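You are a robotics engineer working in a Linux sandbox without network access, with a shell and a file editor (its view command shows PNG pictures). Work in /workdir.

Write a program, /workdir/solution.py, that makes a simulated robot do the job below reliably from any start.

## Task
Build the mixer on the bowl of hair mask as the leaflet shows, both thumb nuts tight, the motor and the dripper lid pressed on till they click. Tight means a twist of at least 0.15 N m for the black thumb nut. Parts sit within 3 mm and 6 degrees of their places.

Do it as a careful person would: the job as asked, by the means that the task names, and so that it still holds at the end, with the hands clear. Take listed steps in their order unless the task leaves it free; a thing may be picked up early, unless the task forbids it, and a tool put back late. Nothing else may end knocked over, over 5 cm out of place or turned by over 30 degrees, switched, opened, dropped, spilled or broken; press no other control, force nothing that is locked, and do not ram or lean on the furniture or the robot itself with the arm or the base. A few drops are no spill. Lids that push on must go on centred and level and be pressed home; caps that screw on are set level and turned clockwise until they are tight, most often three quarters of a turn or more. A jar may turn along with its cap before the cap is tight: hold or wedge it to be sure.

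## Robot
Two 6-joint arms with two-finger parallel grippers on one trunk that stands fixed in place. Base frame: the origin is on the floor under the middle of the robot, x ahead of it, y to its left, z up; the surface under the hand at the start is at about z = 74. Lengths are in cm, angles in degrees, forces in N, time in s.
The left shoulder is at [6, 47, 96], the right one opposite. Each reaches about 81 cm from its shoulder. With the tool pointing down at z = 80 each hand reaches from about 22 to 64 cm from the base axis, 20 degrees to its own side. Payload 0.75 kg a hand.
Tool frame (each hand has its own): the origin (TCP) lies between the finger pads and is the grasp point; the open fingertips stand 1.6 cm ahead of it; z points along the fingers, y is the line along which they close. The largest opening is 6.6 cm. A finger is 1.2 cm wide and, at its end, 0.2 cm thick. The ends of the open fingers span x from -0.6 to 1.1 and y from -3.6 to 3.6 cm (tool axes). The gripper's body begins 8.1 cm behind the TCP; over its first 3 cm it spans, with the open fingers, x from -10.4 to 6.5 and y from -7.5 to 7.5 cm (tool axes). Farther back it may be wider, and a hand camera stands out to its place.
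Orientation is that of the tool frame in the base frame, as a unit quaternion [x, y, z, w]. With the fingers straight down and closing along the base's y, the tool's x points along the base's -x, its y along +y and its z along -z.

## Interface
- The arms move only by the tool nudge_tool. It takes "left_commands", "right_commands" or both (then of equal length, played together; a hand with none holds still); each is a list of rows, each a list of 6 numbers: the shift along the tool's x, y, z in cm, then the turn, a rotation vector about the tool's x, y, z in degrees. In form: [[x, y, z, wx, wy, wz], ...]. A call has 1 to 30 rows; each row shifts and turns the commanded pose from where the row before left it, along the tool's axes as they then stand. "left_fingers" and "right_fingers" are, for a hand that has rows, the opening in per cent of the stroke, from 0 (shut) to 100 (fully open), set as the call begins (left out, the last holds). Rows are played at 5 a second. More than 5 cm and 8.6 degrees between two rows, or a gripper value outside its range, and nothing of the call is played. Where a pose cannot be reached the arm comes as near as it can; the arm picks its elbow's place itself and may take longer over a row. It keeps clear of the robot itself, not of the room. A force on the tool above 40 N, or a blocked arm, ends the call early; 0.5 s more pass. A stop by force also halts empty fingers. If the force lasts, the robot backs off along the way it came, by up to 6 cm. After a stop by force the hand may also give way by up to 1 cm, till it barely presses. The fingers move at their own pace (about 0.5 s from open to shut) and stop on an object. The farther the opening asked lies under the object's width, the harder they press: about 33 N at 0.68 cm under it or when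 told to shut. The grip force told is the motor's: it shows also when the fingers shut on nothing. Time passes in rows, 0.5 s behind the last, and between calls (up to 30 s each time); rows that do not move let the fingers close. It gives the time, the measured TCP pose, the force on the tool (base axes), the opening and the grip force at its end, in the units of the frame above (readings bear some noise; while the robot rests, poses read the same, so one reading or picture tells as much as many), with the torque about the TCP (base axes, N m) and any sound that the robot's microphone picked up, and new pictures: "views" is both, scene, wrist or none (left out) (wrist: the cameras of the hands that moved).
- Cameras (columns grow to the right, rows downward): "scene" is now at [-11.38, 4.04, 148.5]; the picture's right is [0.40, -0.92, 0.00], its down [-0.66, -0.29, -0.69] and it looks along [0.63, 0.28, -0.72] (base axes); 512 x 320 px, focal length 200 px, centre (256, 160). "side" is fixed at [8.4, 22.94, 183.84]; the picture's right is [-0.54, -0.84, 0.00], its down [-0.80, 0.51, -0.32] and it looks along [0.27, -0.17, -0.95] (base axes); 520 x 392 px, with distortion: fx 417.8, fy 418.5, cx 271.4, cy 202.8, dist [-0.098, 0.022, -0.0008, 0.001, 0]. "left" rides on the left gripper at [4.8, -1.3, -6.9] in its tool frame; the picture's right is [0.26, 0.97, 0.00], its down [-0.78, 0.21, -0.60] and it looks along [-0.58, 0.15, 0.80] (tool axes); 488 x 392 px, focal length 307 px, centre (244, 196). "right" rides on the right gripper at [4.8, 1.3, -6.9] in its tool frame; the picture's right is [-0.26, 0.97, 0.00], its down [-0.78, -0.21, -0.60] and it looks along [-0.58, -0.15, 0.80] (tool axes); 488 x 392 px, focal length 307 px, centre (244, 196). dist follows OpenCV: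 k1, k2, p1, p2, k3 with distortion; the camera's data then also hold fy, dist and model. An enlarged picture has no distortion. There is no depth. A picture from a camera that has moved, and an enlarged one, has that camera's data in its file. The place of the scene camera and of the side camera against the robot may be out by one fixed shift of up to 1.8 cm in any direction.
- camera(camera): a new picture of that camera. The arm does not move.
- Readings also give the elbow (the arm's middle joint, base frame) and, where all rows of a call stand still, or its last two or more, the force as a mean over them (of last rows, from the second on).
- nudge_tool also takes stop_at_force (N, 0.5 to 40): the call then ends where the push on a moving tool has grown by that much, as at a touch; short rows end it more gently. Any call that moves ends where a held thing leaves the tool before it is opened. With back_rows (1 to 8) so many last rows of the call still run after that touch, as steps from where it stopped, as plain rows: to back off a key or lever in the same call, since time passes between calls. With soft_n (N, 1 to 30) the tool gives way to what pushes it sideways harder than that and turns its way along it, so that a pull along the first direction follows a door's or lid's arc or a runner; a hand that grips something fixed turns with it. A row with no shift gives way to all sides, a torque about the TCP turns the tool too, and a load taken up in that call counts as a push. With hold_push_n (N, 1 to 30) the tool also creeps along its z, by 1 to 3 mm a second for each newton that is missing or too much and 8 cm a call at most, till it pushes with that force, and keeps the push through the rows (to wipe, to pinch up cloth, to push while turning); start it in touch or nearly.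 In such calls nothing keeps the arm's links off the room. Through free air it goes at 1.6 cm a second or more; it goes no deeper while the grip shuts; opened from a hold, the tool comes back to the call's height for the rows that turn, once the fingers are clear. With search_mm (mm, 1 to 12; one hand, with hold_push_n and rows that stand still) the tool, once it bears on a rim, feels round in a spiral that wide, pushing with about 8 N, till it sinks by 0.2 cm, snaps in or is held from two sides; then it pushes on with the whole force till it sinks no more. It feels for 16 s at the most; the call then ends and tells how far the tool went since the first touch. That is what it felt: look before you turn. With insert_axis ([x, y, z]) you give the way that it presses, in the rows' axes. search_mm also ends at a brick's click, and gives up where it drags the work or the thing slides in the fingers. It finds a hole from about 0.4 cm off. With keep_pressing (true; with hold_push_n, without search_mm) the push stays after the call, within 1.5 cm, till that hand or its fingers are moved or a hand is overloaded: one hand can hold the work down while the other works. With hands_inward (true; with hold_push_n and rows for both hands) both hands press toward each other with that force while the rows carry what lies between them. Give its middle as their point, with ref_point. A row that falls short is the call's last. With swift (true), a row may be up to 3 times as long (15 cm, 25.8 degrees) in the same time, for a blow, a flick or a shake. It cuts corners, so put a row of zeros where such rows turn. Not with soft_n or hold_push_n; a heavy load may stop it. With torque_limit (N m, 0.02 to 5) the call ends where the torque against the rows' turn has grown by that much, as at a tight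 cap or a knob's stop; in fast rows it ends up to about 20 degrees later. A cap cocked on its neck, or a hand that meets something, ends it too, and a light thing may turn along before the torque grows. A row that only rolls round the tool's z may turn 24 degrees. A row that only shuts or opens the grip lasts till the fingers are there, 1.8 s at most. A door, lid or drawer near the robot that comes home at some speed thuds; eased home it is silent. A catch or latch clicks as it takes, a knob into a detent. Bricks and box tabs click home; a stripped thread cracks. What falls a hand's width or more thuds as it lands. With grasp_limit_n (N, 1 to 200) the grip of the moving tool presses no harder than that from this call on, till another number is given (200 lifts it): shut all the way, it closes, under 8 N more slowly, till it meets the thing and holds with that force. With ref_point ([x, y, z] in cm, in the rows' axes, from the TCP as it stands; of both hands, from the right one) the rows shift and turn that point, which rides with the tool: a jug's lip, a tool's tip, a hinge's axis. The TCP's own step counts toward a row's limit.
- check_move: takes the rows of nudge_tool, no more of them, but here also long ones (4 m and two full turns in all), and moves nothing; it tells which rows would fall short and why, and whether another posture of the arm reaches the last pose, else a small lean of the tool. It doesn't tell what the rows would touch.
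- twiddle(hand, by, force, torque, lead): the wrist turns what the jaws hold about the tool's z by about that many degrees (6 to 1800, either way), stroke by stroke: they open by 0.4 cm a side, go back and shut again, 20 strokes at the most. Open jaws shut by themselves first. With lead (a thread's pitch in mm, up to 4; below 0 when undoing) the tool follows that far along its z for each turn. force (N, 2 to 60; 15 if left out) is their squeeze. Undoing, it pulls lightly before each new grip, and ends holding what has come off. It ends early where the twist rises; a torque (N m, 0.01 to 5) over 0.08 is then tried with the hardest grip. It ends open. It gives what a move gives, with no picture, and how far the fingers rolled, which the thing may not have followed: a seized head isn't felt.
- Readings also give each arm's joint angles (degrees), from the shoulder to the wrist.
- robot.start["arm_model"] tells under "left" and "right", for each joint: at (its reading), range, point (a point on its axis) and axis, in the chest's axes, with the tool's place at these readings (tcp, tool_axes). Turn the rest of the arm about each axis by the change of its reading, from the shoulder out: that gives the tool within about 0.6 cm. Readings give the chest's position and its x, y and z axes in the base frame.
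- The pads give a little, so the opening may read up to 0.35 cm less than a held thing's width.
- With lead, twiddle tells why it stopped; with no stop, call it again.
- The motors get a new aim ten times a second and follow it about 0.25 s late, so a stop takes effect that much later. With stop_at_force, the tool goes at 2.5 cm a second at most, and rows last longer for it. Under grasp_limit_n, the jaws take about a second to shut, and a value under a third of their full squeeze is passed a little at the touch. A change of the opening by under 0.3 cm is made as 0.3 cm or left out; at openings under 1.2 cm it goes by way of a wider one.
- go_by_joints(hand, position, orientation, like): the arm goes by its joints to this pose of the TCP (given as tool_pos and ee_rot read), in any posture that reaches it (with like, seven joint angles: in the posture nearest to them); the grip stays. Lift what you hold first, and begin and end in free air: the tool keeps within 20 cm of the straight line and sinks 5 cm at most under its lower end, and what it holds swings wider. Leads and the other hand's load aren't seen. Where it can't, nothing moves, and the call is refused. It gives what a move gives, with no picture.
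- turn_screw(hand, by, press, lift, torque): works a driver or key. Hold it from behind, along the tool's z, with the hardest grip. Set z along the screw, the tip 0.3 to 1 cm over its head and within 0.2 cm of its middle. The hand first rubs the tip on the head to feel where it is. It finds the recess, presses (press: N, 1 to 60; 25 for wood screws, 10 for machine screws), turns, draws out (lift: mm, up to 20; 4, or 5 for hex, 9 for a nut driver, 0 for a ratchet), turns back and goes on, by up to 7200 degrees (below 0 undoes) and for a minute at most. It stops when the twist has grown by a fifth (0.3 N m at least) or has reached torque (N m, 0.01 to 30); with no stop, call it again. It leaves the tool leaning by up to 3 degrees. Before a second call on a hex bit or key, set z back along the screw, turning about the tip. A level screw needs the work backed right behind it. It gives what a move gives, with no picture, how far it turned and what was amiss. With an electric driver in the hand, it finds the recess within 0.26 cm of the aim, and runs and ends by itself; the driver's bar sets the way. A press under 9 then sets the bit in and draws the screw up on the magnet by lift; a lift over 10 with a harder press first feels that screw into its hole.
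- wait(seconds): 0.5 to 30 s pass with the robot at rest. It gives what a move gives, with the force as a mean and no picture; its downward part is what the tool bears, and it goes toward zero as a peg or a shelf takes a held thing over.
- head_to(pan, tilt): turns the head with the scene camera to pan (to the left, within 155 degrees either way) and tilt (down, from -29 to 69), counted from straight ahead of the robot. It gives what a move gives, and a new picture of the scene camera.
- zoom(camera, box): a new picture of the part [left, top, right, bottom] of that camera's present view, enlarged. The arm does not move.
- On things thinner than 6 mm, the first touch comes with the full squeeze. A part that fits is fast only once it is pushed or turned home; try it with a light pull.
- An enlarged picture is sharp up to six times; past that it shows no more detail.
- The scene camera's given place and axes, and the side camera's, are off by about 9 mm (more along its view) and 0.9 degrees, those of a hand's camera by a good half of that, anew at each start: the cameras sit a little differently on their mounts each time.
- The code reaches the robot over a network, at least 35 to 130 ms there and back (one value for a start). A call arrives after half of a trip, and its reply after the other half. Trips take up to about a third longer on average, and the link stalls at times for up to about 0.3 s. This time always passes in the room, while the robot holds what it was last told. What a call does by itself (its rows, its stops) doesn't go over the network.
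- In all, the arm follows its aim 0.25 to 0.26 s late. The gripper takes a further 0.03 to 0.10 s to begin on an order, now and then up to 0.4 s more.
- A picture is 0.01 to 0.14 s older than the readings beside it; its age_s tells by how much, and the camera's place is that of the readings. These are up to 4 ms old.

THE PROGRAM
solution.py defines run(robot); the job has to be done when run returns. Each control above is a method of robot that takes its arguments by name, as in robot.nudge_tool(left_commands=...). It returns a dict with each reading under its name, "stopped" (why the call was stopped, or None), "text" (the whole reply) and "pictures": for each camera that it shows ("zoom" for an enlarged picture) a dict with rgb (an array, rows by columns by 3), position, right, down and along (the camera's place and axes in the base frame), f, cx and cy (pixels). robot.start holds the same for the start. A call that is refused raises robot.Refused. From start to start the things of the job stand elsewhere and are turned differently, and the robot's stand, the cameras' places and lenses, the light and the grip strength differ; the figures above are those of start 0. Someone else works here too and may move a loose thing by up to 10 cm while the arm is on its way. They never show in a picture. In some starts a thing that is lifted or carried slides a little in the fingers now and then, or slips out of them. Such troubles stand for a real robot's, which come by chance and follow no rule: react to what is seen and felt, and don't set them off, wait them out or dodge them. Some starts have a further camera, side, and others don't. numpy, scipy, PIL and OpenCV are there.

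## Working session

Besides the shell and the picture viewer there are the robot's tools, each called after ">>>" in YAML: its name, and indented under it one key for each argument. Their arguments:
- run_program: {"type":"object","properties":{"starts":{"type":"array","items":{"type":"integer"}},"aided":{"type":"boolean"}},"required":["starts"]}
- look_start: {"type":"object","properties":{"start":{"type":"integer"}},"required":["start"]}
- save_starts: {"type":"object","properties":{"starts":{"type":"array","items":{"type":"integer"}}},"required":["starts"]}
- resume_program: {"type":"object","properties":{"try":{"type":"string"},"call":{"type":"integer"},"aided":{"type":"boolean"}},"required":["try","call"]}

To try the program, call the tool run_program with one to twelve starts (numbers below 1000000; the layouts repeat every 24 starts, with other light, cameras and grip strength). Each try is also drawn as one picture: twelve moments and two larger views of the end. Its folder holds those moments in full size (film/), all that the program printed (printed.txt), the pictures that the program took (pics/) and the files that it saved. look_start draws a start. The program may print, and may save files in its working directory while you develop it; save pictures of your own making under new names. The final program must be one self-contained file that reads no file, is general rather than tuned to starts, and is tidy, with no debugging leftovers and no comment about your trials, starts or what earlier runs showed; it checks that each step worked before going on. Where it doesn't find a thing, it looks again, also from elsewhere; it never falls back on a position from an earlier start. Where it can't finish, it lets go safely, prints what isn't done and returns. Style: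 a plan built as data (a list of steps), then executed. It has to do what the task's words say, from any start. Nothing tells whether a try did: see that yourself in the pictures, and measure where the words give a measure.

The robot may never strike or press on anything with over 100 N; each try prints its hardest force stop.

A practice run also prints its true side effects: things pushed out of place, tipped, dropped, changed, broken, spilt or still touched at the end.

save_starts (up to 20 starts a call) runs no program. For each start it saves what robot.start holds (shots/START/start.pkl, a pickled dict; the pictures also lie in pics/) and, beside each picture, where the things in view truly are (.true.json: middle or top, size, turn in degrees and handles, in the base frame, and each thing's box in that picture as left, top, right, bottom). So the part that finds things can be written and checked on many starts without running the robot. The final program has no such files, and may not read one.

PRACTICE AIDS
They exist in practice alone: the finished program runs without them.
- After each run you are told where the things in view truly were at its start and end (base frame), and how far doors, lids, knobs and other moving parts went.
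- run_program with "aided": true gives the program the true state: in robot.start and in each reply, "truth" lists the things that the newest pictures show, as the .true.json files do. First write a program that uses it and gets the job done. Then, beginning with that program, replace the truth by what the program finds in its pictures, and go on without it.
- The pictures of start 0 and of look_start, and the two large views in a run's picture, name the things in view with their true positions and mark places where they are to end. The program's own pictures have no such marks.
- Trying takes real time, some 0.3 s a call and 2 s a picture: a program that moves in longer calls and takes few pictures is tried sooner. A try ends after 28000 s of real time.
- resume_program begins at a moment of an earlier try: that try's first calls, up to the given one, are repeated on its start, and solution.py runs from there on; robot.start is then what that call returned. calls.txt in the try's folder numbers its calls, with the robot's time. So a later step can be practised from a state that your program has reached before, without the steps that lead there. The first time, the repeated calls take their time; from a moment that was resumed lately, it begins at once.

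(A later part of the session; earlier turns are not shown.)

```bash
cd /workdir; cat src/c_parts.py
```

```text
# ---------------------------------------------------------------- the parts and the hand


@dataclass(eq=False)
class Kind:
    """A sort of part. Its z axis points up once it is fitted."""

    name: str
    shape: Shape
    bands: tuple = ()        # (radius, low, high) of the round stretches that the fingers may take
    handle: tuple = (0, 0)   # where the axis of those stretches lies
    period: float = 0.0      # the turn after which it looks the same; 0 for a plain turned part
    keyed: bool = False      # it has to be fitted at a given turn
    stands: bool = True      # it may be set down upright on the way
    heft: float = 0.0        # how much it matters to hold it near its middle
    finest: float = 70.0     # pixels to the centimetre, beyond which its facets show
    rests: tuple = (0,)      # the tilts at which it may lie
    face: tuple = ()         # the gap of the fingertips and the height at which they press it home
    lift: float = 3.0        # how far it has to go straight up when it is taken


def toothed(count, root, tip, height, colour):
    tooth = [(root, -0.12, 0), (tip, -0.051, 0), (tip, 0.051, 0), (root, 0.12, 0)]
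    outline = np.vstack([carry(turn(2, 360 * k / count), tooth)[:, :2] for k in range(count)])
    return Lathe([(0.3, 0, 0), (tip, 0, 0), (tip, height, 0), (0.3, height, 0)], colour, outline=0), Trace(outline, height)


def post(x, y, foot, wide, shoulder, slim, top, colour, chamfer=0.1):
    return Lathe([(0, foot, 0), (wide, foot, 0.5), (wide, shoulder, 0.5), (slim, shoulder, 0.5), (slim, top - chamfer, 0.4),
                  (slim - chamfer, top, 1), (0, top, 0)], colour, shift(x, y))


SHAFTS = ((2.2, 0.0), (-2.2, 0.0))
STUDS = ((5.5, 0.4), (-5.5, 0.4))
DRIVE = (1.2, 3.72)
SPOUT = (0.0, -5.5)
WIRE = ((0.63, 0, 0.44), (1.93, 0, 0.82), (1.93, 0, 4.55), (0.3, 0, 5.98))

BOWL = Kind("bowl", Shape(
    Lathe([(0, 0, 0), (6.3, 0, 0.5), (7.8, 8.0, 1), (7.8, 8.6, 1), (7.8, 8.8, 0.2), (7.4, 8.8, 0.2), (6.4, 1.5, 0), (0, 1.5, 0)],
          "glass", outline=0),
    Lathe([(0, 1.5, 0), (6.4, 1.5, 0), (6.54, 2.13, 1), (0, 2.13, 0)], "mask", outline=0),
    *[Lathe([(0, 2.13, 0), (0.3, 2.13, 1), (0.3, 3.52, 2), (0.14, 3.72, 3), (0, 3.72, 0)], "steel", shift(x, y), 2) for x, y in SHAFTS]),
    period=180, keyed=True)
BEATER = Kind("beater", Shape(
    Lathe([(0, 0, 0), (0.63, 0, 1), (0.63, 2.55, 0.5), (0.3, 3.03, 0.3), (0.3, 10.27, 1), (0.17, 10.4, 2), (0, 10.4, 0)], "steel"),
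    *[rod(carry(turn(2, a), p), carry(turn(2, a), q), 0.095, "steel", 0.5) for a in (0, 90, 180, 270) for p, q in zip(WIRE, WIRE[1:])]),
    bands=((0.3, 6.4, 10.3),), period=90, stands=False, heft=0.05, rests=(0, 90, 101))
LID = Kind("lid", Shape(
    Lathe([(0, -1.27, 0), (7.3, -1.27, 0), (7.3, -0.45, 0), (8, -0.45, 0.5), (8, 0, 1), (0, 0, 0)], "cream"),
    *[Bore(x, y, 0, [(0.88, 0, 2), (0.79, 0.1, 2)]) for x, y in SHAFTS], Bore(*SPOUT, 0, [(0.82, 0, 2), (0.73, 0.1, 2)]),
    *[post(x, y, 0, 0.6, 2.83, 0.3, 4.13, "cream") for x, y in STUDS], post(*DRIVE, 0, 0.8, 0.9, 0.4, 3.24, "cream")),
    bands=((0.4, 0.9, 3.14),), handle=DRIVE, period=360, keyed=True)
BUSH = Kind("bush", Shape(
    Lathe([(0.323, 0, 0.5), (0.637, 0, 0.5), (0.757, 0.12, 0.5), (0.757, 0.49, 0.5), (1.1, 0.49, 1), (1.1, 1.4, 1), (0.323, 1.4, 1)], "grey")),
    bands=((1.1, 0.49, 1.4),), rests=(0, 49, 90, 180))
ORANGE = Kind("orange gear", Shape(
    *toothed(28, 2.02, 2.33, 0.7, "orange"), Lathe([(0.323, 0.7, 0), (0.9, 0.7, 1), (0.9, 1.6, 2), (0.323, 1.6, 2)], "orange", outline=2)),
    bands=((0.9, 0.7, 1.6), (2.15, 0, 0.7)), period=360 / 28, rests=(0, 24, 148, 180))
BLUE = Kind("blue gear", Shape(
    *toothed(20, 1.42, 1.73, 0.7, "blue"), Lathe([(0.423, 0.7, 0), (0.8, 0.7, 0.5), (0.8, 2.6, 1), (0.423, 2.6, 1)], "blue")),
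    bands=((0.8, 0.7, 2.6), (1.55, 0, 0.7)), period=360 / 20, rests=(0, 26, 112, 180))
COVER = Kind("cover", Shape(
    prism([(s * x, y) for s in (1, -1) for x, y in ((4.61, -3.0), (6.62, -1.21), (6.62, 2.39), (2.8, 6.42))], 0, 3.26, "green"),
    Lathe([(2.25, 3.26, 0.5), (2.585, 3.26, 0.5), (2.585, 4.8, 1), (2.25, 4.8, 1)], "green", shift(*DRIVE)),
    circle(*DRIVE, 3.26, 0.96), *[circle(x, y, 3.26, 0.36, 2) for x, y in STUDS]),
    bands=((2.585, 3.26, 4.8),), handle=DRIVE, period=360, keyed=True)
NUT = Kind("thumb nut", Shape(
    Lathe([(0.328, 0.1, 0.5), (0.44, 0, 0.5), (0.717, 0, 1), (0.717, 0.706, 0.5), (0.98, 0.706, 0.3), (1.08, 0.81, 0.7), (1.08, 2.0, 1),
           (0.328, 2.0, 1)], "black")),
    bands=((1.09, 0.81, 2.0), (0.717, 0, 0.7)), finest=50, rests=(0, 90, 180))
MOTOR = Kind("motor", Shape(
    Lathe([(0, 0.8, 0), (1.09, 0.8, 0), (1.09, 0, 0.7), (2.045, 0, 0.5), (2.2, 0.155, 0.7), (2.2, 6.21, 0), (0, 6.21, 0)], "cream"),
    Lathe([(0, 6.21, 0), (2.2, 6.21, 1), (2.2, 7.4, 1), (0, 7.4, 0)], "green"),
    Lathe([(0, 7.4, 0), (2.2, 7.4, 0), (2.2, 8.78, 0.3), (1.774, 9.4, 0.5), (0, 9.4, 0)], "cream"),
    Lathe([(0, 9.4, 0), (1.084, 9.4, 1), (1.084, 9.7, 0.7), (0, 9.8, 0)], "green")),
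    bands=((2.2, 0.2, 8.75),), heft=0.25, rests=(0, 90, 180), face=(3.2, 9.4))
DRIPPER = Kind("dripper", Shape(
    Lathe([(0.29, 0, 1), (0.545, 0, 0.5), (0.693, 0.15, 0.5), (0.693, 1.2, 0.7), (1.09, 1.2, 1), (1.9, 3.0, 0.5), (1.9, 6.2, 1),
           (1.6, 6.2, 1), (1.6, 3.1, 0), (0.29, 1.3, 0)], "yellow")),
    bands=((1.9, 3.0, 6.2), (0.693, 0.15, 1.2)), stands=False, heft=0.05, rests=(0, 66, 90, 180))
CAP = Kind("dripper lid", Shape(
    Lathe([(0.282, 0, 0.3), (1.45, 0, 0.3), (1.55, 0.5, 0), (2.0, 0.5, 1), (2.0, 1.5, 1), (0.485, 1.5, 1.5), (0.282, 1.3, 1.5)], "white")),
    bands=((2.0, 0.5, 1.5),), rests=(0, 24, 180), face=(2.2, 1.5))
PIN = Kind("drip pin", Shape(
    Lathe([(0, 0, 0), (0.15, 0, 0.5), (0.25, 0.1, 0.5), (0.25, 5.52, 0), (0, 5.52, 0)], "steel"),
    Lathe([(0, 5.52, 0), (0.75, 5.52, 1), (0.75, 7.04, 0.7), (0.6, 7.2, 0.7), (0, 7.2, 0)], "red")),
    bands=((0.75, 5.52, 7.05), (0.25, 0.5, 5.5)), stands=False, rests=(0, 86), lift=6.5)
PLANK = box((-13.5, 13.5), (-15.5, 15.5), (0, 0.8), "wood")
PEG_BOARD = Kind("board with pegs", Shape(PLANK, *[rod((x, -11, 0.8), (x, -11, 2.8), 0.28, "wood", 6) for x in (2, 9.5)]), period=360, keyed=True)
HOLDER_BOARD = Kind("board with holders", Shape(
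    PLANK, box((-10.6, -7.4), (9.4, 12.6), (0.8, 2.2), "wood", 3), box((4.9, 7.1), (9.9, 12.1), (0.8, 6.6), "wood", 3)), period=360, keyed=True)
LEAFLET = Kind("leaflet", Shape(*[Block([(x, y, z) for y in (-21, 21) for x, z in ((0, 0), (13.5, 26.5), (back, 0))], "white", weight)
                                  for back, weight in ((0.3, 1), (13.5, 0))]), period=90, keyed=True)
BOARDS = (HOLDER_BOARD, PEG_BOARD)
PIN_IN_HOLDER = shift(6, 11, 1.1)
STEADY = (*BOARDS, LEAFLET, BOWL)   # these stand flat on the table
STOCK = (*BOARDS, LEAFLET, BOWL, LID, COVER, MOTOR, DRIPPER, ORANGE, ORANGE, BLUE, PIN, CAP, NUT, NUT, BUSH, BUSH, BEATER, BEATER)

TIP = 1.64
PAD = np.array([0.3, 0.0, 0.7])
STROKE = 6.6
FINGER = ((TIP, -0.155, 0.837, 0.0, 0.156), (-3.0, -1.83, 1.75, 0.47, 2.21), (-4.4, -2.3, 2.1, 0.6, 3.1), (-8.1, -2.0, 2.6, 0.6, 3.4))
PALM = (((-2.3, 2.7), (-7.5, 7.5), (-10.6, -8.1)), ((2.7, 6.5), (-2.6, 2.6), (-9.6, -6.5)),
        ((-10.4, -2.3), (-2.4, 2.4), (-14.5, -9.0)), ((-3.2, 3.2), (-3.6, 3.6), (-22.0, -10.6)))


def finger_blocks(gap, sections, grown=0.0):
    return [Block([(x, side * (gap / 2 + y), z + grown) for z, x0, x1, y0, y1 in sections
                   for x in (x0 - grown, x1 + grown) for y in (y0, y1 + grown)], "black") for side in (1, -1)]


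@cache
def hand_shape(gap):
    """The hand with its fingers at a gap, a little larger than life."""
    return Shape(*finger_blocks(gap, FINGER[:2], 0.04), *finger_blocks(gap, FINGER[1:], 0.1), *[box(*sides, "black") for sides in PALM])


@cache
def fingertips(gap):
    """The front parts of the fingers, with only the edges that are really there."""
    blocks = finger_blocks(gap, FINGER[:2])
    for block in blocks:
        real = block.ends[:, :, 2].max(1) > 0
        block.ends, block.faces = block.ends[real], block.faces[real]
    return Shape(*blocks)


def fill(low, high, radius):
    """Middles of a row of balls that just fills a stretch."""
    inner = max(high - low - 2 * radius, 0)
    return (low + high) / 2 + np.linspace(-inner / 2, inner / 2, int(np.ceil(inner / (1.5 * radius))) + 1)


@cache
def hand_balls(gap):
    """Rows of x, y, z and radius that fill the hand."""
    balls, z = [], TIP - 0.1
    while z > -8:
        x0, x1, y0, y1 = (np.interp(-z, [-row[0] for row in FINGER], [row[k] for row in FINGER]) for k in range(1, 5))
        radius = (y1 - y0) / 2
        balls += [(x, side * (gap / 2 + y0 + radius), z, radius) for x in fill(x0, x1, radius) for side in (1, -1)]
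        z -= 1.6 * radius
    for sides in PALM:
        radius = min(high - low for low, high in sides) / 2
        balls += [(*middle, 1.1 * radius) for middle in product(*[fill(low, high, radius) for low, high in sides])]
    return np.array(balls)
```

```bash
cd /workdir; cat src/d_view.py src/e_belief.py
```

```text
# ---------------------------------------------------------------- pictures and edge fitting

# the ranges of red against green, blue against green and brightness, as logarithms and against the white table
TINTS = {"wood": ((0.17, 0.27), (-0.55, -0.32), (-0.45, 0.2)), "steel": ((0.01, 0.17), (-0.3, -0.02), (-0.55, -0.18)),
         "blue": ((-0.7, -0.2), (0.3, 0.8), (-2.5, -0.6)), "mask": ((0.03, 0.09), (-0.45, -0.3), (-0.1, 0.25)),
         "grey": ((-0.05, 0.02), (0.02, 0.11), (-0.75, -0.38)), "green": ((-0.4, -0.17), (-0.3, -0.1), (-1.0, -0.1)),
         "red": ((0.7, 1.4), (-0.45, 0.05), (-0.7, 0.15)), "white": ((-0.03, 0.0), (0.0, 0.05), (0.05, 0.4)),
         "yellow": ((0.15, 0.4), (-2.2, -0.8), (-1.0, 0.2)), "cream": ((0.01, 0.06), (-0.16, -0.07), (-0.1, 0.4)),
         "orange": ((0.45, 0.9), (-1.3, -0.3), (-0.8, 0.3)), "black": ((-0.05, 0.08), (-0.12, 0.1), (-4.0, -0.8))}
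TINT_SLACK = (0.04, 0.06, 0.14)
SCATTER = 1.3 * (np.arange(500)[:, None] * (0.7549, 0.5698) % 1) - 0.15


def gather(maps, layers, places, weights, span):
    """The weighted sum of the maps' values at the places, for every shift of up to span."""
    votes = np.zeros((2 * span + 1, 2 * span + 1), np.float32)
    for layer, (x, y), weight in zip(layers, np.round(places).astype(int) - span, np.float32(weights)):
        patch = maps[layer, max(y, 0):y + 2 * span + 1, max(x, 0):x + 2 * span + 1]
        votes[max(-y, 0):, max(-x, 0):][:patch.shape[0], :patch.shape[1]] += weight * patch
    return votes


class View:
    """One picture, the frame of its camera and the bodies that may stand in its way."""

    def __init__(self, picture, frame):
        self.rgb = np.asarray(picture["rgb"])
        self.f, self.centre = float(picture["f"]), np.array([picture["cx"], picture["cy"]], float) - 0.5
        self.size = np.array(self.rgb.shape[1::-1])
        self.frame, self.screens = frame, []
        self.forget()

    @property
    def eye(self):
        return self.frame[:3, 3]

    def forget(self):
        self.tensors, self.maps = {}, {}

    def project(self, points):
        local = (np.asarray(points, float) - self.eye) @ self.frame[:3, :3]
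        return local[..., :2] / np.maximum(local[..., 2:], 0.1) * self.f + self.centre

    def rays(self, pixels):
        flat = (np.atleast_2d(pixels) - self.centre) / self.f
        return unit(np.c_[flat, np.ones(len(flat))]) @ self.frame[:3, :3].T

    def on_level(self, pixel, z):
        ray = self.rays(pixel)[0]
        return self.eye + ray * (z - self.eye[2]) / min(ray[2], -0.05)

    def holds(self, pixels, margin=3):
        return ((pixels > margin) & (pixels < self.size - 1 - margin)).all(-1)

    def scale(self, point):
        """Pixels to the centimetre at a point."""
        return self.f / max((point - self.eye) @ self.frame[:3, 2], 1.0)

    def tensor(self, blur):
        """Products of the colour gradients, in units of the picture's grain."""
        if blur not in self.tensors:
            image = cv2.GaussianBlur(np.sqrt(self.rgb.astype(np.float32) + 8), (0, 0), blur)
            grey = image.mean(2, keepdims=True)
            image = 1.6 * image - 0.6 * grey
            gx, gy = cv2.Sobel(image, cv2.CV_32F, 1, 0), cv2.Sobel(image, cv2.CV_32F, 0, 1)
            tensor = np.dstack([cv2.transform(p, np.ones((1, 3))) for p in (gx * gx, gx * gy, gy * gy)])
            grain = max(float(np.percentile((tensor[::3, ::3, 0] + tensor[::3, ::3, 2]), 40)), 0.02 / blur ** 2)
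            self.tensors[blur] = tensor / grain
        return self.tensors[blur]

    def outline(self, shape, frame, count=400):
        """The shape's edges that the camera sees: points, pixels, normals in the picture, weights."""
        spacing = max(shape.radius * 16 / count, 2.0 / self.scale(carry(frame, shape.centre)))
        points, along, weights = shape.edges(carry(inverse(frame), self.eye), spacing)
        points, along = carry(frame, points), along @ frame[:3, :3].T
        pixels = self.project(points)
        keep = self.holds(pixels)
        points, along, weights, pixels = points[keep], along[keep], weights[keep], pixels[keep]
        if len(points):
            tangent = self.project(points + 0.01 * along) - pixels
            weights = weights * np.minimum(np.linalg.norm(tangent, axis=1) / (0.007 * self.scale(points.mean(0))), 1)
            normals = unit(tangent)[:, ::-1] * (1, -1)
            far = np.linalg.norm(points - self.eye, axis=1)
            aside = [self.rays(pixels + side * 0.012 * self.f / far[:, None] * normals) for side in (1, -1)]
            own = depth_along([(shape, frame)], self.eye, np.vstack(aside)).reshape(2, -1).max(0)
            keep = (own > far - 0.06) & (depth_along(self.screens, self.eye, self.rays(pixels)) > far - 0.1)
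            return points[keep], pixels[keep], normals[keep], weights[keep]
        return points, pixels, pixels, weights

    def ridges(self, pixels, normals, reach, blur):
        """Edge strength (0 to 1) and place of the edges met along each normal."""
        offsets = np.arange(-np.ceil(reach / blur) - 1, np.ceil(reach / blur) + 2) * blur
        spots = (pixels[:, None] + offsets[:, None] * normals[:, None]).astype(np.float32)
        xx, xy, yy = np.moveaxis(cv2.remap(self.tensor(blur), spots, None, cv2.INTER_LINEAR), 2, 0)
        nx, ny = normals[:, :1], normals[:, 1:]
        across = np.maximum(xx * nx * nx + 2 * xy * nx * ny + yy * ny * ny, 0)
        slope = np.sqrt(across)
        before, here, after = slope[:, :-2], slope[:, 1:-1], slope[:, 2:]
        strength = (across / (across + 30) * (across / (xx + yy + 1e-6)) ** 6)[:, 1:-1]
        fine = np.clip(0.5 * (before - after) / np.minimum(before - 2 * here + after, -1e-6), -0.5, 0.5)
        return np.where((here > before) & (here >= after), strength, 0), offsets[1:-1] + fine * blur

    def edge_maps(self, stride):
        """For each of eight directions, how near each place of a coarse grid is to an edge of that direction."""
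        if stride not in self.maps:
            xx, xy, yy = np.moveaxis(self.tensor(1.0 if stride < 3 else 2.0), 2, 0)
            maps = []
            for angle in np.radians(np.arange(8) * 22.5):
                c, s = np.float32([np.cos(angle), np.sin(angle)])
                across = np.maximum(xx * (c * c) + xy * (2 * c * s) + yy * (s * s), 0)
                share = np.square(across / (xx + yy + 1e-6))
                strength = cv2.GaussianBlur(across / (across + 60) * share * share, (0, 0), 0.6 * stride)
                maps.append(strength[::stride, ::stride])
            maps = np.array(maps)
            self.maps[stride] = maps - 0.5 * maps.mean(0)
        return self.maps[stride]

    def edge_votes(self, shape, frame, span, stride):
        """For each shift on the coarse grid, how well the shape's edges fit the picture: those along it and those across."""
        _, pixels, normals, weights = self.outline(shape, frame, 110)
        bins = np.round(np.degrees(np.arctan2(normals[:, 1], normals[:, 0])) / 22.5).astype(int) % 8
        along = np.abs(normals @ np.linalg.eigh((normals.T * weights) @ normals)[1][:, 1]) > 0.8
        return np.array([gather(self.edge_maps(stride), bins[some], pixels[some] / stride, weights[some] / (weights[some].sum() + 2), span)
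                         for some in (along, ~along)])

    def slide(self, shape, frame, radius, stride):
        """Slides the shape's outline over the picture, by up to radius pixels. Gives the best match and its frame."""
        span = int(radius / stride) + 1
        votes = self.edge_votes(shape, frame, span, stride).mean(0)
        centre = carry(frame, shape.centre)
        ray = self.rays(self.project(centre) + stride * (np.array(cheapest(-votes))[::-1] - span))[0]
        return float(votes.max()), nudged(frame, np.r_[0, 0, 0, turn_between(centre - self.eye, ray)], self.eye) if votes.any() else frame

    def tint_maps(self, stride):
        """For each of the tints, how well each place of a coarse grid matches it. The table and the boards tell the light."""
        if ("tints", stride) not in self.maps:
            image = cv2.blur(self.rgb, (stride + 1, stride + 1))[::stride, ::stride]
            red, green, blue = np.moveaxis(np.log(image.astype(np.float32) + 6), 2, 0)
            skip = red.shape[1] // 60
            rays = self.rays(stride * skip * np.argwhere(np.isfinite(red[::skip, ::skip]))[:, ::-1])
            far = (TABLE_Z - self.eye[2]) / np.minimum(rays[:, 2], -0.05)
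            benched = (np.abs(self.eye + far[:, None] * rays - (50, 15, 0))[:, :2] < (28, 65)).all(1)
            hues = np.c_[(red - green)[::skip, ::skip].ravel(), (blue - green)[::skip, ::skip].ravel()][benched]
            casts = np.array(list(product(np.arange(-0.1, 0.22, 0.01), np.arange(-0.28, 0.1, 0.01))), np.float32)
            tree = cKDTree(np.vstack([hues, hues - (0.205, -0.39), casts.mean(0)]))
            cast = casts[tree.query_ball_point(casts, 0.03, return_length=True).argmax()]
            shrink = min(1.3 * np.median(far) / self.f, 0.5)
            rough = cv2.medianBlur(cv2.resize(self.rgb[..., 0], None, fx=shrink, fy=shrink, interpolation=cv2.INTER_AREA), 25)
            light = np.log(cv2.resize(rough, red.shape[::-1]).astype(np.float32) + 6)
            tint = red - green - cast[0], blue - green - cast[1], red - light
            self.maps["tints", stride] = np.array([
                np.exp(-0.5 * sum(((t - np.clip(t, *span)) / slack) ** 2 for t, span, slack in zip(tint, spans, TINT_SLACK)))
                for spans in TINTS.values()])
        return self.maps["tints", stride]

    def tint_votes(self, shape, frame, span, stride):
        """How well the shape's colours fit the picture, and end where it ends, for each shift on the coarse grid."""
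        corners = self.project(carry(frame, shape.hull))
        pixels = corners.min(0) + np.ptp(corners, axis=0) * SCATTER
        pixels = pixels[self.holds(pixels)]
        if not len(pixels):
            return np.zeros((2 * span + 1, 2 * span + 1), np.float32)
        rays = self.rays(pixels)
        depths = shape.hit(carry(inverse(frame), self.eye), rays @ frame[:3, :3])
        open_view = depth_along(self.screens, self.eye, rays) > np.minimum(depths.min(0), length(carry(frame, shape.centre) - self.eye))
        on = np.isfinite(depths.min(0))
        tints = np.array([list(TINTS).index(solid.colour) for solid in shape.opaque])[depths.argmin(0)]
        tints[~on] = np.bincount(tints[on], minlength=1).argmax()
        used = np.where(on, np.cumsum(on), np.cumsum(~on)) <= 65
        weights = open_view * np.where(on, 1 / (1 + (on & used & open_view).sum()), -0.5 / (1 + (~on & used).sum()))
        return gather(self.tint_maps(stride), tints[used], pixels[used] / stride, weights[used], span)

    def slopes(self, points, pixels, normals, pivot):
        """Pixels that each edge point moves along its normal for a shift (cm) and turn (degrees)."""
        depth = (points - self.eye) @ self.frame[:3, 2]
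        local = np.c_[normals, -(normals * (pixels - self.centre)).sum(1) / self.f] * (self.f / depth)[:, None]
        push = local @ self.frame[:3, :3].T
        return np.c_[push, np.radians(cross(points - pivot, push))]


@dataclass
class Fit:
    frame: np.ndarray
    score: float = 0.0
    seen: float = 0.0
    worst: float = 0.0   # the score of the edges of the direction that fits least
    spread: np.ndarray = field(default_factory=lambda: np.eye(6) * 100)


def firmness(position, angle, axes=np.eye(3)):
    """Information matrix of a guess that is good to so many cm and degrees along the given axes."""
    both = np.kron(np.eye(2), axes)
    return both @ np.diag(1 / np.r_[np.broadcast_to(position, 3), np.broadcast_to(angle, 3)] ** 2) @ both.T


def fit_edges(views, shape, frame, firm, reaches=(8, 4, 2), guess=None, pivot=None, count=400):
    """Moves the shape until its edges lie on the pictures' edges, held to the guess by firm."""
    guess = frame if guess is None else guess
    local = shape.centre if pivot is None else pivot
    for reach in reaches:
        centre, rows = carry(frame, local), []
        for view in views:
            points, pixels, normals, weights = view.outline(shape, frame, count)
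            if len(points):
                rows.append((view.slopes(points, pixels, normals, centre), weights, normals,
                             *view.ridges(pixels, normals, reach, 2.0 if reach > 9 else 1.0)))
        if not rows:
            return Fit(frame)
        slopes, weights, normals, strength, place = (np.concatenate(column) for column in zip(*rows))
        step, away = np.zeros(6), difference(frame, guess, local)
        share = weights * min(1.0, 80 / weights.sum())
        for width in np.geomspace(0.6 * reach, max(0.25 * reach, 0.6), 5):
            pull = strength * np.exp(-0.5 * ((place - (slopes @ step)[:, None]) / width) ** 2)
            total = pull.sum(1)
            trust = share * total / (total + 0.15) / max(0.5 * width, 0.5) ** 2
            information = slopes.T @ (slopes * trust[:, None]) + firm
            aim = (pull * place).sum(1) / (total + 1e-9)
            step = np.linalg.solve(information, slopes.T @ (trust * aim) - firm @ away)
        frame = nudged(frame, step, centre)
    match = (strength * np.exp(-0.5 * ((place - (slopes @ step)[:, None]) / 0.9) ** 2)).max(1)
    facing = weights * (ring(1.0, 12)[:6] @ normals.T) ** 4
    worst = (facing @ match / (facing.sum(1) + 2)).min()
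    return Fit(frame, float(match @ weights / weights.sum()), float(weights.sum()), float(worst), np.linalg.inv(information))


# ---------------------------------------------------------------- what is known, and how well


def doubt(position, angle, axes=np.eye(3)):
    """Covariance of a frame that is good to so many cm and degrees along the given axes."""
    both = np.kron(np.eye(2), axes)
    return both @ np.diag(np.r_[np.broadcast_to(position, 3), np.broadcast_to(angle, 3)] ** 2.0) @ both.T


class Belief:
    """One Kalman filter over the arms' errors, the cameras' mounts and the places of all things."""

    SIZE = 6 * (len(STOCK) + 7)

    def __init__(self):
        self.nodes, self.cov = [], np.zeros((self.SIZE, self.SIZE))

    def enrol(self, node):
        self.nodes.append(node)
        return slice(6 * len(self.nodes) - 6, 6 * len(self.nodes))

    def reset(self, node, spread):
        self.cov[node.slot] = self.cov[:, node.slot] = 0
        self.cov[node.slot, node.slot] = spread

    def state(self):
        return self.cov.copy(), [dict(vars(node)) for node in self.nodes]

    def go_back(self, state):
        """Returns to a state. The robot must have rested since."""
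        self.cov = state[0]
        for node, figures in zip(self.nodes, state[1]):
            vars(node).update(figures)

    @contextmanager
    def trial(self):
        """Whatever is taken in within this block is forgotten afterwards."""
        before = self.state()
        yield
        self.go_back(before)

    def absorb(self, slopes, before, step, after):
        """Takes in that slopes @ state, known to within before, turned out to be step to within after."""
        gain = self.cov @ slopes.T @ np.linalg.inv(before)
        for node, change in zip(self.nodes, (gain @ step).reshape(-1, 6)):
            node.correct(change)
        self.cov -= gain @ (before - after) @ gain.T
        self.cov = (self.cov + self.cov.T) / 2


class Node:
    """An uncertain frame that rides on its parent, or stands in the room."""

    def __init__(self, belief, parent, local, spread):
        self.belief, self.slot = belief, belief.enrol(self)
        self.attach(parent, local, spread)

    def attach(self, parent, local, spread):
        self.parent, self.local = parent, local
        self.belief.reset(self, spread)

    @property
    def frame(self):
        return self.local if self.parent is None else self.parent.frame @ self.local

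    def loosen(self, position, angle):
        """Allows for an unseen movement; the figures are along the room's axes."""
        self.belief.cov[self.slot, self.slot] += doubt(position, angle, self.frame[:3, :3].T)

    def correct(self, change):
        self.local = self.local @ make_frame(rotation_of(change[3:]), change[:3])

    def own_motion(self, pivot):
        frame = self.frame
        axes = frame[:3, :3]
        return np.block([[axes, np.radians(cross(axes.T, pivot - frame[:3, 3])).T], [np.zeros((3, 3)), axes]])

    def motion(self, pivot):
        """How the body point at pivot shifts and turns with each figure of the belief."""
        slopes = np.zeros((6, Belief.SIZE)) if self.parent is None else self.parent.motion(pivot)
        slopes[:, self.slot] = self.own_motion(pivot)
        return slopes


class Thing(Node):
    """A part, a board or the leaflet. While it is missing, it stays an obstacle where it was last seen."""

    def __init__(self, belief, kind):
        super().__init__(belief, None, shift(), doubt(1.0, 1.0))
        self.kind, self.missing, self.false_places, self.leads = kind, True, [], []
        self.seat, self.clicked, self.tries = None, False, 0

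    def put(self, frame, camera, position, angle):
        """Sets it where a camera saw it on a known level, so that it shares that camera's error."""
        self.attach(None, frame, np.zeros((6, 6)))
        ray, slopes, cov = self.centre - camera.frame[:3, 3], camera.motion(self.centre), self.belief.cov
        slopes[:3] -= np.outer(ray / ray[2], slopes[2])
        slopes[3:5] = 0
        slopes = np.linalg.solve(self.own_motion(self.centre), slopes)
        shared = slopes @ cov
        cov[self.slot], cov[:, self.slot], cov[self.slot, self.slot] = shared, shared.T, shared @ slopes.T
        self.loosen(position, angle)
        self.missing = False

    def stir(self, position, angle):
        """Allows for the ways in which it may have moved: along what carries it, or between the pads."""
        if isinstance(self.parent, Arm):
            back = inverse(self.local)
            lever = np.block([[np.eye(3), np.radians(cross(np.eye(3), -carry(back, PAD))).T], [np.zeros((3, 3)), np.eye(3)]])
            spread = doubt(position * np.array([1, 0.4, 1]), angle * np.array([0.6, 1, 0.6]), back[:3, :3])
            self.belief.cov[self.slot, self.slot] += lever @ spread @ lever.T
        elif self.parent is None:
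            self.loosen(position * np.array([1, 1, 0.15]), angle * np.array([0.05, 0.05, 1]))
        else:
            play = 1.0 if self.kind is LID else 0.3
            self.loosen(min(position, 0.3) * np.array([play, play, 0.2]), min(angle, 4.0) * np.array([0.1, 0.1, 0.5]))
            self.parent.stir(*(position, angle) if self.parent.parent or position > 0.5 else (0.1 * position, 0.03 * angle))

    @property
    def root(self):
        return self.parent.root if isinstance(self.parent, Thing) else self

    @property
    def body(self):
        return self.kind.shape, self.frame

    @property
    def screen(self):
        """The body as it hides others; a board must not hide the foot of what stands on it."""
        return self.kind.shape, shift(z=-0.6 * (self.kind in BOARDS)) @ self.frame

    @property
    def centre(self):
        return carry(self.frame, self.kind.shape.centre)
```

```bash
cd /workdir; cat src/f_arm.py src/g_grips.py
```

```text
# ---------------------------------------------------------------- an arm

LOWEST = np.array([-100.0, -60.0, 20.0, -168.0, 12.0, -168.0])
HIGHEST = np.array([150.0, 68.0, 150.0, 168.0, 123.0, 168.0])
FRICTION = np.array([0.17, 0.58, 0.35, 0.15, 0.22, 0.18])   # degrees by which each joint trails its aim
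STIFFNESS = np.array([43.0, 265.0, 227.0, 10.4, 37.0, 10.4])   # N m to the radian
FLANGE = shift(20) @ turn(1, 90)
UPPER_ARM = np.hypot(6, 30)
REACH = 58.0   # from the shoulder to the wrist, with the elbow not quite straight
STILL = [0.0] * 6


def linkage(mirror, joints):
    """Frames of the six joints and of the tool, for one posture or a stack of them."""
    q = np.moveaxis(joints, -1, 0)
    waist = shift(6, -47 * mirror, 96) @ turn(2, mirror * q[0])
    shoulder = waist @ turn(1, q[1])
    elbow = shoulder @ shift(6, 0, 30) @ turn(1, q[2] - 90)
    forearm = elbow @ shift(30) @ turn(0, mirror * q[3])
    wrist = forearm @ turn(1, q[4])
    roll = wrist @ turn(0, mirror * q[5])
    return waist, shoulder, elbow, forearm, wrist, roll, roll @ FLANGE


def postures(mirror, tools):
    """Joint angles that give the tool frames. Where a frame is too far, the elbow comes out straight."""
    x, y, z = np.moveaxis(tools[..., :3, 3] - 20 * tools[..., :3, 2] - (6, -47 * mirror, 96), -1, 0)
    heading, span = np.degrees(np.arctan2(y, x)), np.sqrt(x * x + y * y + z * z)
    lift = np.degrees(np.arccos(np.clip((UPPER_ARM ** 2 + span ** 2 - 900) / (2 * UPPER_ARM * span), -1, 1)))
    fold = np.degrees(np.arccos(np.clip((UPPER_ARM ** 2 + 900 - span ** 2) / (60 * UPPER_ARM), -1, 1)))
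    kink = np.degrees(np.arctan2(6, 30))
    shoulder, elbow = np.degrees(np.arctan2(np.hypot(x, y), z)) - lift - kink, 180 - fold + kink
    rest = turn(1, 90 - shoulder - elbow) @ turn(2, -heading) @ tools @ turn(1, -90)
    forearm, roll = np.arctan2(rest[..., 1, 0], -rest[..., 2, 0]), np.arctan2(rest[..., 0, 1], rest[..., 0, 2])
    wrist = np.arccos(np.clip(rest[..., 0, 0], -1, 1))
    return np.stack([mirror * heading, shoulder, elbow, *np.degrees([mirror * forearm, wrist, mirror * roll])], -1)


def strain(joints):
    """How awkward each posture is; infinite beyond the joints' ranges or with the wrist at the trunk."""
    waist, shoulder, elbow = np.radians(np.moveaxis(joints[..., :3], -1, 0))
    wrist_x = 6 + np.cos(waist) * (6 * np.cos(shoulder) + 30 * np.sin(shoulder) + 30 * np.sin(shoulder + elbow))
    room = np.minimum(joints - LOWEST, HIGHEST - joints) / (20, 10, 25, 25, 22, 25)
    room = np.concatenate([room, (wrist_x[..., None] - 22.5) / 5], -1)
    cost = 2 * (np.maximum(1 - room, 0) ** 2).sum(-1) + (joints[..., 3] / 120) ** 2 + (joints[..., 5] / 400) ** 2
    return np.where(room.min(-1) > 0, cost, np.inf)


def camera_frame(picture):
    u, _, v = np.linalg.svd(np.array([picture["right"], picture["down"], picture["along"]], float).T)
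    return make_frame(u @ v, picture["position"])


class Arm(Node):
    """An arm as the node of its true tool frame: its six unknowns are the errors of its joints' readings."""

    def __init__(self, robot, belief, side):
        self.robot, self.side, self.mirror = robot, side, 1 if side == "right" else -1
        self.belief, self.slot, self.errors = belief, belief.enrol(self), np.zeros(6)
        belief.reset(self, np.diag([1.0, 1.2, 1.2, 2.5, 2.0, 3.0]) ** 2)
        self.foot = shift(6, -47 * self.mirror, 96)
        self.parent = Node(belief, None, self.foot, doubt(0.2, 0.2))
        self.note(robot.start)
        self.aim, self.droop, self.load = self.joints.copy(), np.array([0.05, -0.35, -0.1, 0.0, 0.0, 0.1]), None
        self.adrift, self.heard, self.mate = True, "", None
        self.lens = inverse(linkage(self.mirror, self.joints)[-1]) @ camera_frame(robot.start["pictures"][side])
        self.camera = Node(belief, self, self.lens, doubt(0.4, 0.45))

    # where it is

    def note(self, reply):
        tool = make_frame(Rotation.from_quat(reply[self.side + "_ee_rot"]).as_matrix(), reply[self.side + "_tool_pos"])
        self.joints, self.gap = postures(self.mirror, tool), float(reply[self.side + "_finger_gap"])
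        self.reply = reply

    def note_picture(self, picture):
        self.joints = postures(self.mirror, camera_frame(picture) @ inverse(self.lens))

    def correct(self, change):
        self.errors = self.errors + change

    def links(self, joints):
        stand = self.parent.local @ inverse(self.foot)
        return [stand @ frame for frame in linkage(self.mirror, joints + self.errors)]

    def tool_at(self, joints):
        return self.links(joints)[-1]

    def solve(self, tools):
        return postures(self.mirror, self.foot @ inverse(self.parent.local) @ tools) - self.errors

    @property
    def frame(self):
        return self.tool_at(self.joints)

    @property
    def body(self):
        return hand_shape(round(self.gap, 1)), self.frame

    def own_motion(self, pivot):
        links = np.array(self.links(self.joints)[:6])
        axes = links[np.arange(6), :3, [2, 1, 1, 0, 1, 0]] * np.where([1, 0, 0, 1, 0, 1], self.mirror, 1)[:, None]
        return np.vstack([np.radians(cross(axes, pivot - links[:, :3, 3])).T, axes.T])

    def limb_balls(self, joints):
        """Balls along the upper arm and the forearm."""
        _, shoulder, elbow, wrist = (frame[..., None, :3, 3] for frame in self.links(joints)[:4])
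        share = np.linspace(0, 1, 7)[:, None]
        middles = np.concatenate([shoulder + share * (elbow - shoulder), elbow + share * (wrist - elbow)], -2)
        return np.concatenate([middles, np.full(middles.shape[:-1] + (1,), 4.5)], -1)

    def raised(self, joints, height):
        """The posture with the tool so much higher, drawn in as far as the reach asks."""
        tool = shift(z=height) @ self.tool_at(joints)
        wrist = carry(tool, (0, 0, -20)) - self.foot[:3, 3]
        spare = np.sqrt(max(REACH ** 2 - wrist[2] ** 2, 1)) / length(wrist[:2])
        return self.solve(shift(*wrist[:2] * min(spare - 1, 0)) @ tool) if height else joints

    # how it moves

    def call(self, control, **arguments):
        reply = getattr(self.robot, control)(**arguments)
        self.heard += "".join(line for line in reply["text"].splitlines() if line.startswith("heard"))
        self.note(reply)
        self.mate.note(reply)
        return reply

    def rows(self, aims, pace):
        """Rows that lead the commanded pose through the aims, joint by joint in step."""
        corners = np.vstack([self.aim, aims])
        fine = np.vstack([np.linspace(a, b, 20, endpoint=False) for a, b in zip(corners, corners[1:])] + [corners[-1]])
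        tools = linkage(self.mirror, fine)[-1]
        steps = inverse(tools[:-1]) @ tools[1:]
        effort = np.maximum.reduce([np.linalg.norm(steps[:, :3, 3], axis=1) / 3.5, np.linalg.norm(vector_of(steps[:, :3, :3]), axis=1) / 6.5,
                                    np.abs(np.diff(fine, axis=0)).max(1) / 12]) / pace
        done = np.r_[0, np.cumsum(effort + 1e-9)]
        share = np.linspace(0, 1, int(np.ceil(1.25 * done[-1])) + 1)[1:]
        marks = (share - 0.25 * np.sin(2 * np.pi * share) / (2 * np.pi)) * done[-1]
        stops = np.array([np.interp(marks, done, column) for column in fine.T]).T
        tools = linkage(self.mirror, np.vstack([self.aim, stops]))[-1]
        steps = inverse(tools[:-1]) @ tools[1:]
        return np.c_[steps[:, :3, 3], vector_of(steps[:, :3, :3])].tolist()

    def play(self, rows, gap=None, **options):
        """Sends rows. Returns why they were cut short, if they were."""
        if gap is not None:
            options[self.side + "_fingers"] = float(np.clip(100 * gap / STROKE, 0, 100))
        for first in range(0, len(rows), 30):
            self.call("nudge_tool", **{self.side + "_commands": rows[first:first + 30]}, **options)
            if self.reply["stopped"]:
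                return self.reply["stopped"]
        return None

    def send(self, aims, pace=1.0, rest=0, **options):
        stopped = self.play(self.rows(aims, pace) + [STILL] * rest, **options)
        self.aim = self.joints if stopped else np.array(aims[-1])
        self.adrift = self.adrift or bool(stopped)
        return stopped

    def follow(self, path, pace=1.0, rest=1, free=True, **options):
        """Goes through postures, with each joint's aim set ahead by its friction. In free air it learns the droop."""
        start = at = self.joints
        aims, way = [self.aim], np.zeros(6)
        for joints in path:
            moving = np.abs(joints - at) > 0.04
            way = np.where(moving, np.sign(joints - at), way)
            if len(aims) == 1:
                aims.append(np.where(moving, at + self.droop + 0.8 * way * FRICTION, self.aim))
            aims.append(np.where(moving, joints + self.droop + way * FRICTION, aims[-1]))
            at = np.where(moving, joints, at)
        stopped = self.send(aims[1:], pace, rest, **options)
        if not stopped and np.abs(at - self.joints).max() > 8:
            self.adrift, stopped = True, "fell short"
        if free and not stopped:
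            miss = np.clip(at - self.joints, -0.6, 0.6)
            self.droop += np.where(np.abs(self.joints - start) > 0.1, 0.5, 0.25) * np.abs(way) * miss
        return stopped

    def line(self, goal, step=1.0):
        """Postures along the straight way from where the tool is to a goal frame."""
        start = self.frame
        way = difference(goal, start)
        count = int(max(length(way[:3]) / step, length(way[3:]) / 5)) + 1
        return self.solve(np.array([nudged(start, way * k / count) for k in range(1, count + 1)]))

    def glide(self, goal, pace=0.5, **options):
        return self.follow(self.line(goal), pace, **options)

    def settle(self, goal, point=(0, 0, 0), within=0.05, tries=3):
        """Corrects the pose until a point of the tool is over its place. Returns how far off it stays."""
        for _ in range(tries):
            miss = difference(goal, self.frame, point)
            if length(miss[:2]) < within and abs(miss[2]) < 3 * within and length(miss[3:]) < 16 * within:
                break
            self.glide(goal)
        return length(difference(goal, self.frame, point)[:3])

    def press(self, goal, way, force, point=(0, 0, 0), **options):
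        """Aims at a goal, and so far beyond it that a blocked tool pushes along way with the force (N)."""
        joints = self.solve(goal)
        direction = np.sign(self.solve(shift(*way) @ goal) - joints)
        torque = np.degrees(self.own_motion(carry(self.frame, point))[:3].T) @ way * force / 100
        ahead = np.where(np.abs(self.solve(shift(*way) @ goal) - joints) > 0.1, direction * FRICTION, 0)
        return self.send([joints + self.droop + ahead + np.degrees(torque / STIFFNESS)], 0.25, 1, **options)

    def roll(self, degrees, step=24.0, rest=0, **options):
        """Turns the hand about its own axis, clockwise for positive degrees."""
        count = int(np.ceil(abs(degrees) / step))
        stopped = self.play([STILL] * ("gap" in options) + [[0, 0, 0, 0, 0, degrees / count]] * count + [STILL] * rest, **options)
        self.aim = self.joints if stopped else self.aim + np.r_[0, 0, 0, 0, 0, self.mirror * degrees]
        self.adrift = self.adrift or bool(stopped)
        return stopped

    @property
    def rolled(self):
        return self.mirror * self.joints[5]

    def relax(self):
        return self.send([self.joints + self.droop], 0.5)

    def anchor(self):
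        """After a stop the commanded pose is not known exactly: sets it anew. For free air only."""
        if self.adrift:
            tool = linkage(self.mirror, self.joints)[-1]
            self.aim, self.adrift = self.joints, False
            with suppress(self.robot.Refused):
                self.call("go_by_joints", hand=self.side, position=tool[:3, 3].tolist(), like=np.insert(self.joints, 2, 0).tolist(),
                          orientation=Rotation.from_matrix(tool[:3, :3]).as_quat().tolist())

    @property
    def push(self):
        """The upward force on the tool."""
        return self.reply[self.side + "_force"][2]

    @property
    def twist(self):
        """The torque against a clockwise turn of a hand that points down."""
        return self.reply[self.side + "_ft_torque"][2]

    def fingers(self, gap, **options):
        return self.play([STILL] * 3, gap, **options)


# ---------------------------------------------------------------- ways to hold a part

SPINS = turn(2, np.arange(0, 360, 15))
LEEWAY = 0.5   # between each open finger and the part


def spread_balls(frames, balls):
    """The balls as each of the frames carries them."""
    middles = balls[:, :3] @ np.swapaxes(frames[..., :3, :3], -1, -2) + frames[..., None, :3, 3]
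    return np.concatenate([middles, np.broadcast_to(balls[:, 3:], middles.shape[:-1] + (1,))], -1)


def lowest(balls):
    return (balls[..., 2] - balls[..., 3]).min(-1)


@cache
def filling_of(kind):
    """Balls that fill a part, for keeping it clear of things while it is carried."""
    shape, size = kind.shape, max(kind.shape.radius / 6, 0.5)
    grid = np.array(list(product(*[fill(c - h, c + h, 0.7 * size) for c, h in zip(shape.centre, shape.half)])))
    inside = grid[shape.distance(grid) < 0.5 * size]
    return np.c_[inside, np.full(len(inside), 0.7 * size)]


def room_for(balls, bodies, limit=1.0):
    """For each set of balls, its least distance from the bodies, up to a limit."""
    flat = balls.reshape(-1, 4)
    gap = np.full(len(flat), limit)
    if len(flat):
        low, high = flat[:, :3].min(0) - 6, flat[:, :3].max(0) + 6
        for shape, frame in bodies:
            centre = carry(frame, shape.centre)
            if (centre + shape.radius > low).all() and (centre - shape.radius < high).all():
                local = carry(inverse(frame), flat[:, :3])
                near = (np.abs(local - shape.centre) - shape.half).max(1) < flat[:, 3] + limit
                if near.any():
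                    gap[near] = np.minimum(gap[near], shape.distance(local[near]) - flat[near, 3])
    return gap.reshape(balls.shape[:-1]).min(-1)


def opening(width):
    return round(min(width + 2 * LEEWAY, STROKE), 1)


def bite(holds, handle, low, high):
    """How long a piece of a band lies between the pads."""
    x, _, z, _ = np.moveaxis(spread_balls(holds, np.array([(*handle, height, 0) for height in np.linspace(low, high, 60)])), -1, 0)
    back = TIP - z
    return (high - low) * np.mean((back > 0.05) & (back < 1.8) & (x > -0.12 - 0.36 * back) & (x < 0.8 + 0.2 * back), -1)


@dataclass
class Grips:
    """All ways to hold a kind of part: holds[k, s] is the part's frame in the tool's, for grip k at spin s."""

    holds: np.ndarray
    width: np.ndarray
    cost: np.ndarray


def holds_on(kind, band, pitch, spin):
    """A few good holds on one band of a part at one pitch, each with the length that it grasps."""
    radius, low, high = band
    long = high - low > 2.5
    heights = np.linspace(low + 0.8, high - 0.8, 3) if long else np.linspace(low + 0.2, high - 0.2, 5)
    across = 0.0 if kind is NUT and pitch == 0 else 0.3
    holds = np.array([shift(across, 0, depth) @ turn(1, 180 + pitch) @ spin @ shift(-kind.handle[0], -kind.handle[1], -height)
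                      for height in heights for depth in ((0.7,) if long or kind.keyed else (0.7, 0.9, 1.1, 1.3))])
    grasped, body = bite(holds, kind.handle, low, high), [(kind.shape, shift())]
    shut = spread_balls(inverse(holds), hand_balls(round(2 * radius + 0.4, 1)))
    wide = spread_balls(inverse(holds)[:, None] @ [shift(), shift(z=-1.5)], hand_balls(opening(2 * radius)))
    good = (grasped > 0.42) & (room_for(shut, body) > 0.15) & (room_for(wide, body).min(1) > 0.15)
    holds, grasped = holds[good], grasped[good]
    if long or not good.any():
        return zip(holds, grasped)
    tips = (inverse(holds) @ (0.35, 0, TIP, 1))[:, 2]
    shallow = tips * np.cos(np.radians(pitch))
    best = [(grasped + 0.01 * shallow).argmax(), (np.minimum(grasped, 0.6) + 0.1 * shallow).argmax(), tips.argmax(), tips.argmin()]
    best = list(set(best[:1 if kind.keyed else 4 if 45 < abs(pitch) < 135 else 2] + [shallow.argmax()] * (not kind.keyed)))
    return zip(holds[best], grasped[best])


@cache
def grips_of(kind):
    found = []
    pitches, spins = (range(-60, 61, 15), SPINS) if kind.keyed else (range(-165, 181, 15), SPINS[:1])
    for band, pitch, spin in product(kind.bands, pitches, spins):
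        for hold, grasped in holds_on(kind, band, pitch, spin):
            lever = carry(hold, kind.shape.centre) - PAD
            cost = 1.0 / grasped + kind.heft * length(lever) + 0.15 * abs(lever[0]) * kind.keyed
            found.append(([hold] if kind.keyed else hold @ SPINS, 2 * band[0], cost))
    return Grips(*map(np.array, zip(*found)))


def room_to_pass(grips, hold, width, stride):
    """For each grip and every so many of its spins, how well a second hand clears the one that has the part."""
    tools = hold @ inverse(grips.holds[:, ::stride])
    room, hand = np.zeros(tools.shape[:2]), [(hand_shape(round(width + LEEWAY, 1)), shift())]
    for other in np.unique(grips.width):
        facing = (tools[..., 2, 2] < 0.05) & (grips.width == other)[:, None]
        room[facing] = room_for(spread_balls(tools[facing], hand_balls(round(other + LEEWAY, 1))), hand, 0.8)
    return room


def pinch_cost(room, least=0.1):
    return np.where(room > least, 0.3 / np.maximum(room, least), np.inf)


@cache
def passes_of(kind):
    """The cost of passing a part from each grip to each other grip."""
    grips = grips_of(kind)
    if kind.keyed:
        return np.full((len(grips.width),) * 2, np.inf)
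    return np.array([pinch_cost(room_to_pass(grips, holds[0], width, 6).max(1), 0.2) for holds, width in zip(grips.holds, grips.width)])
```

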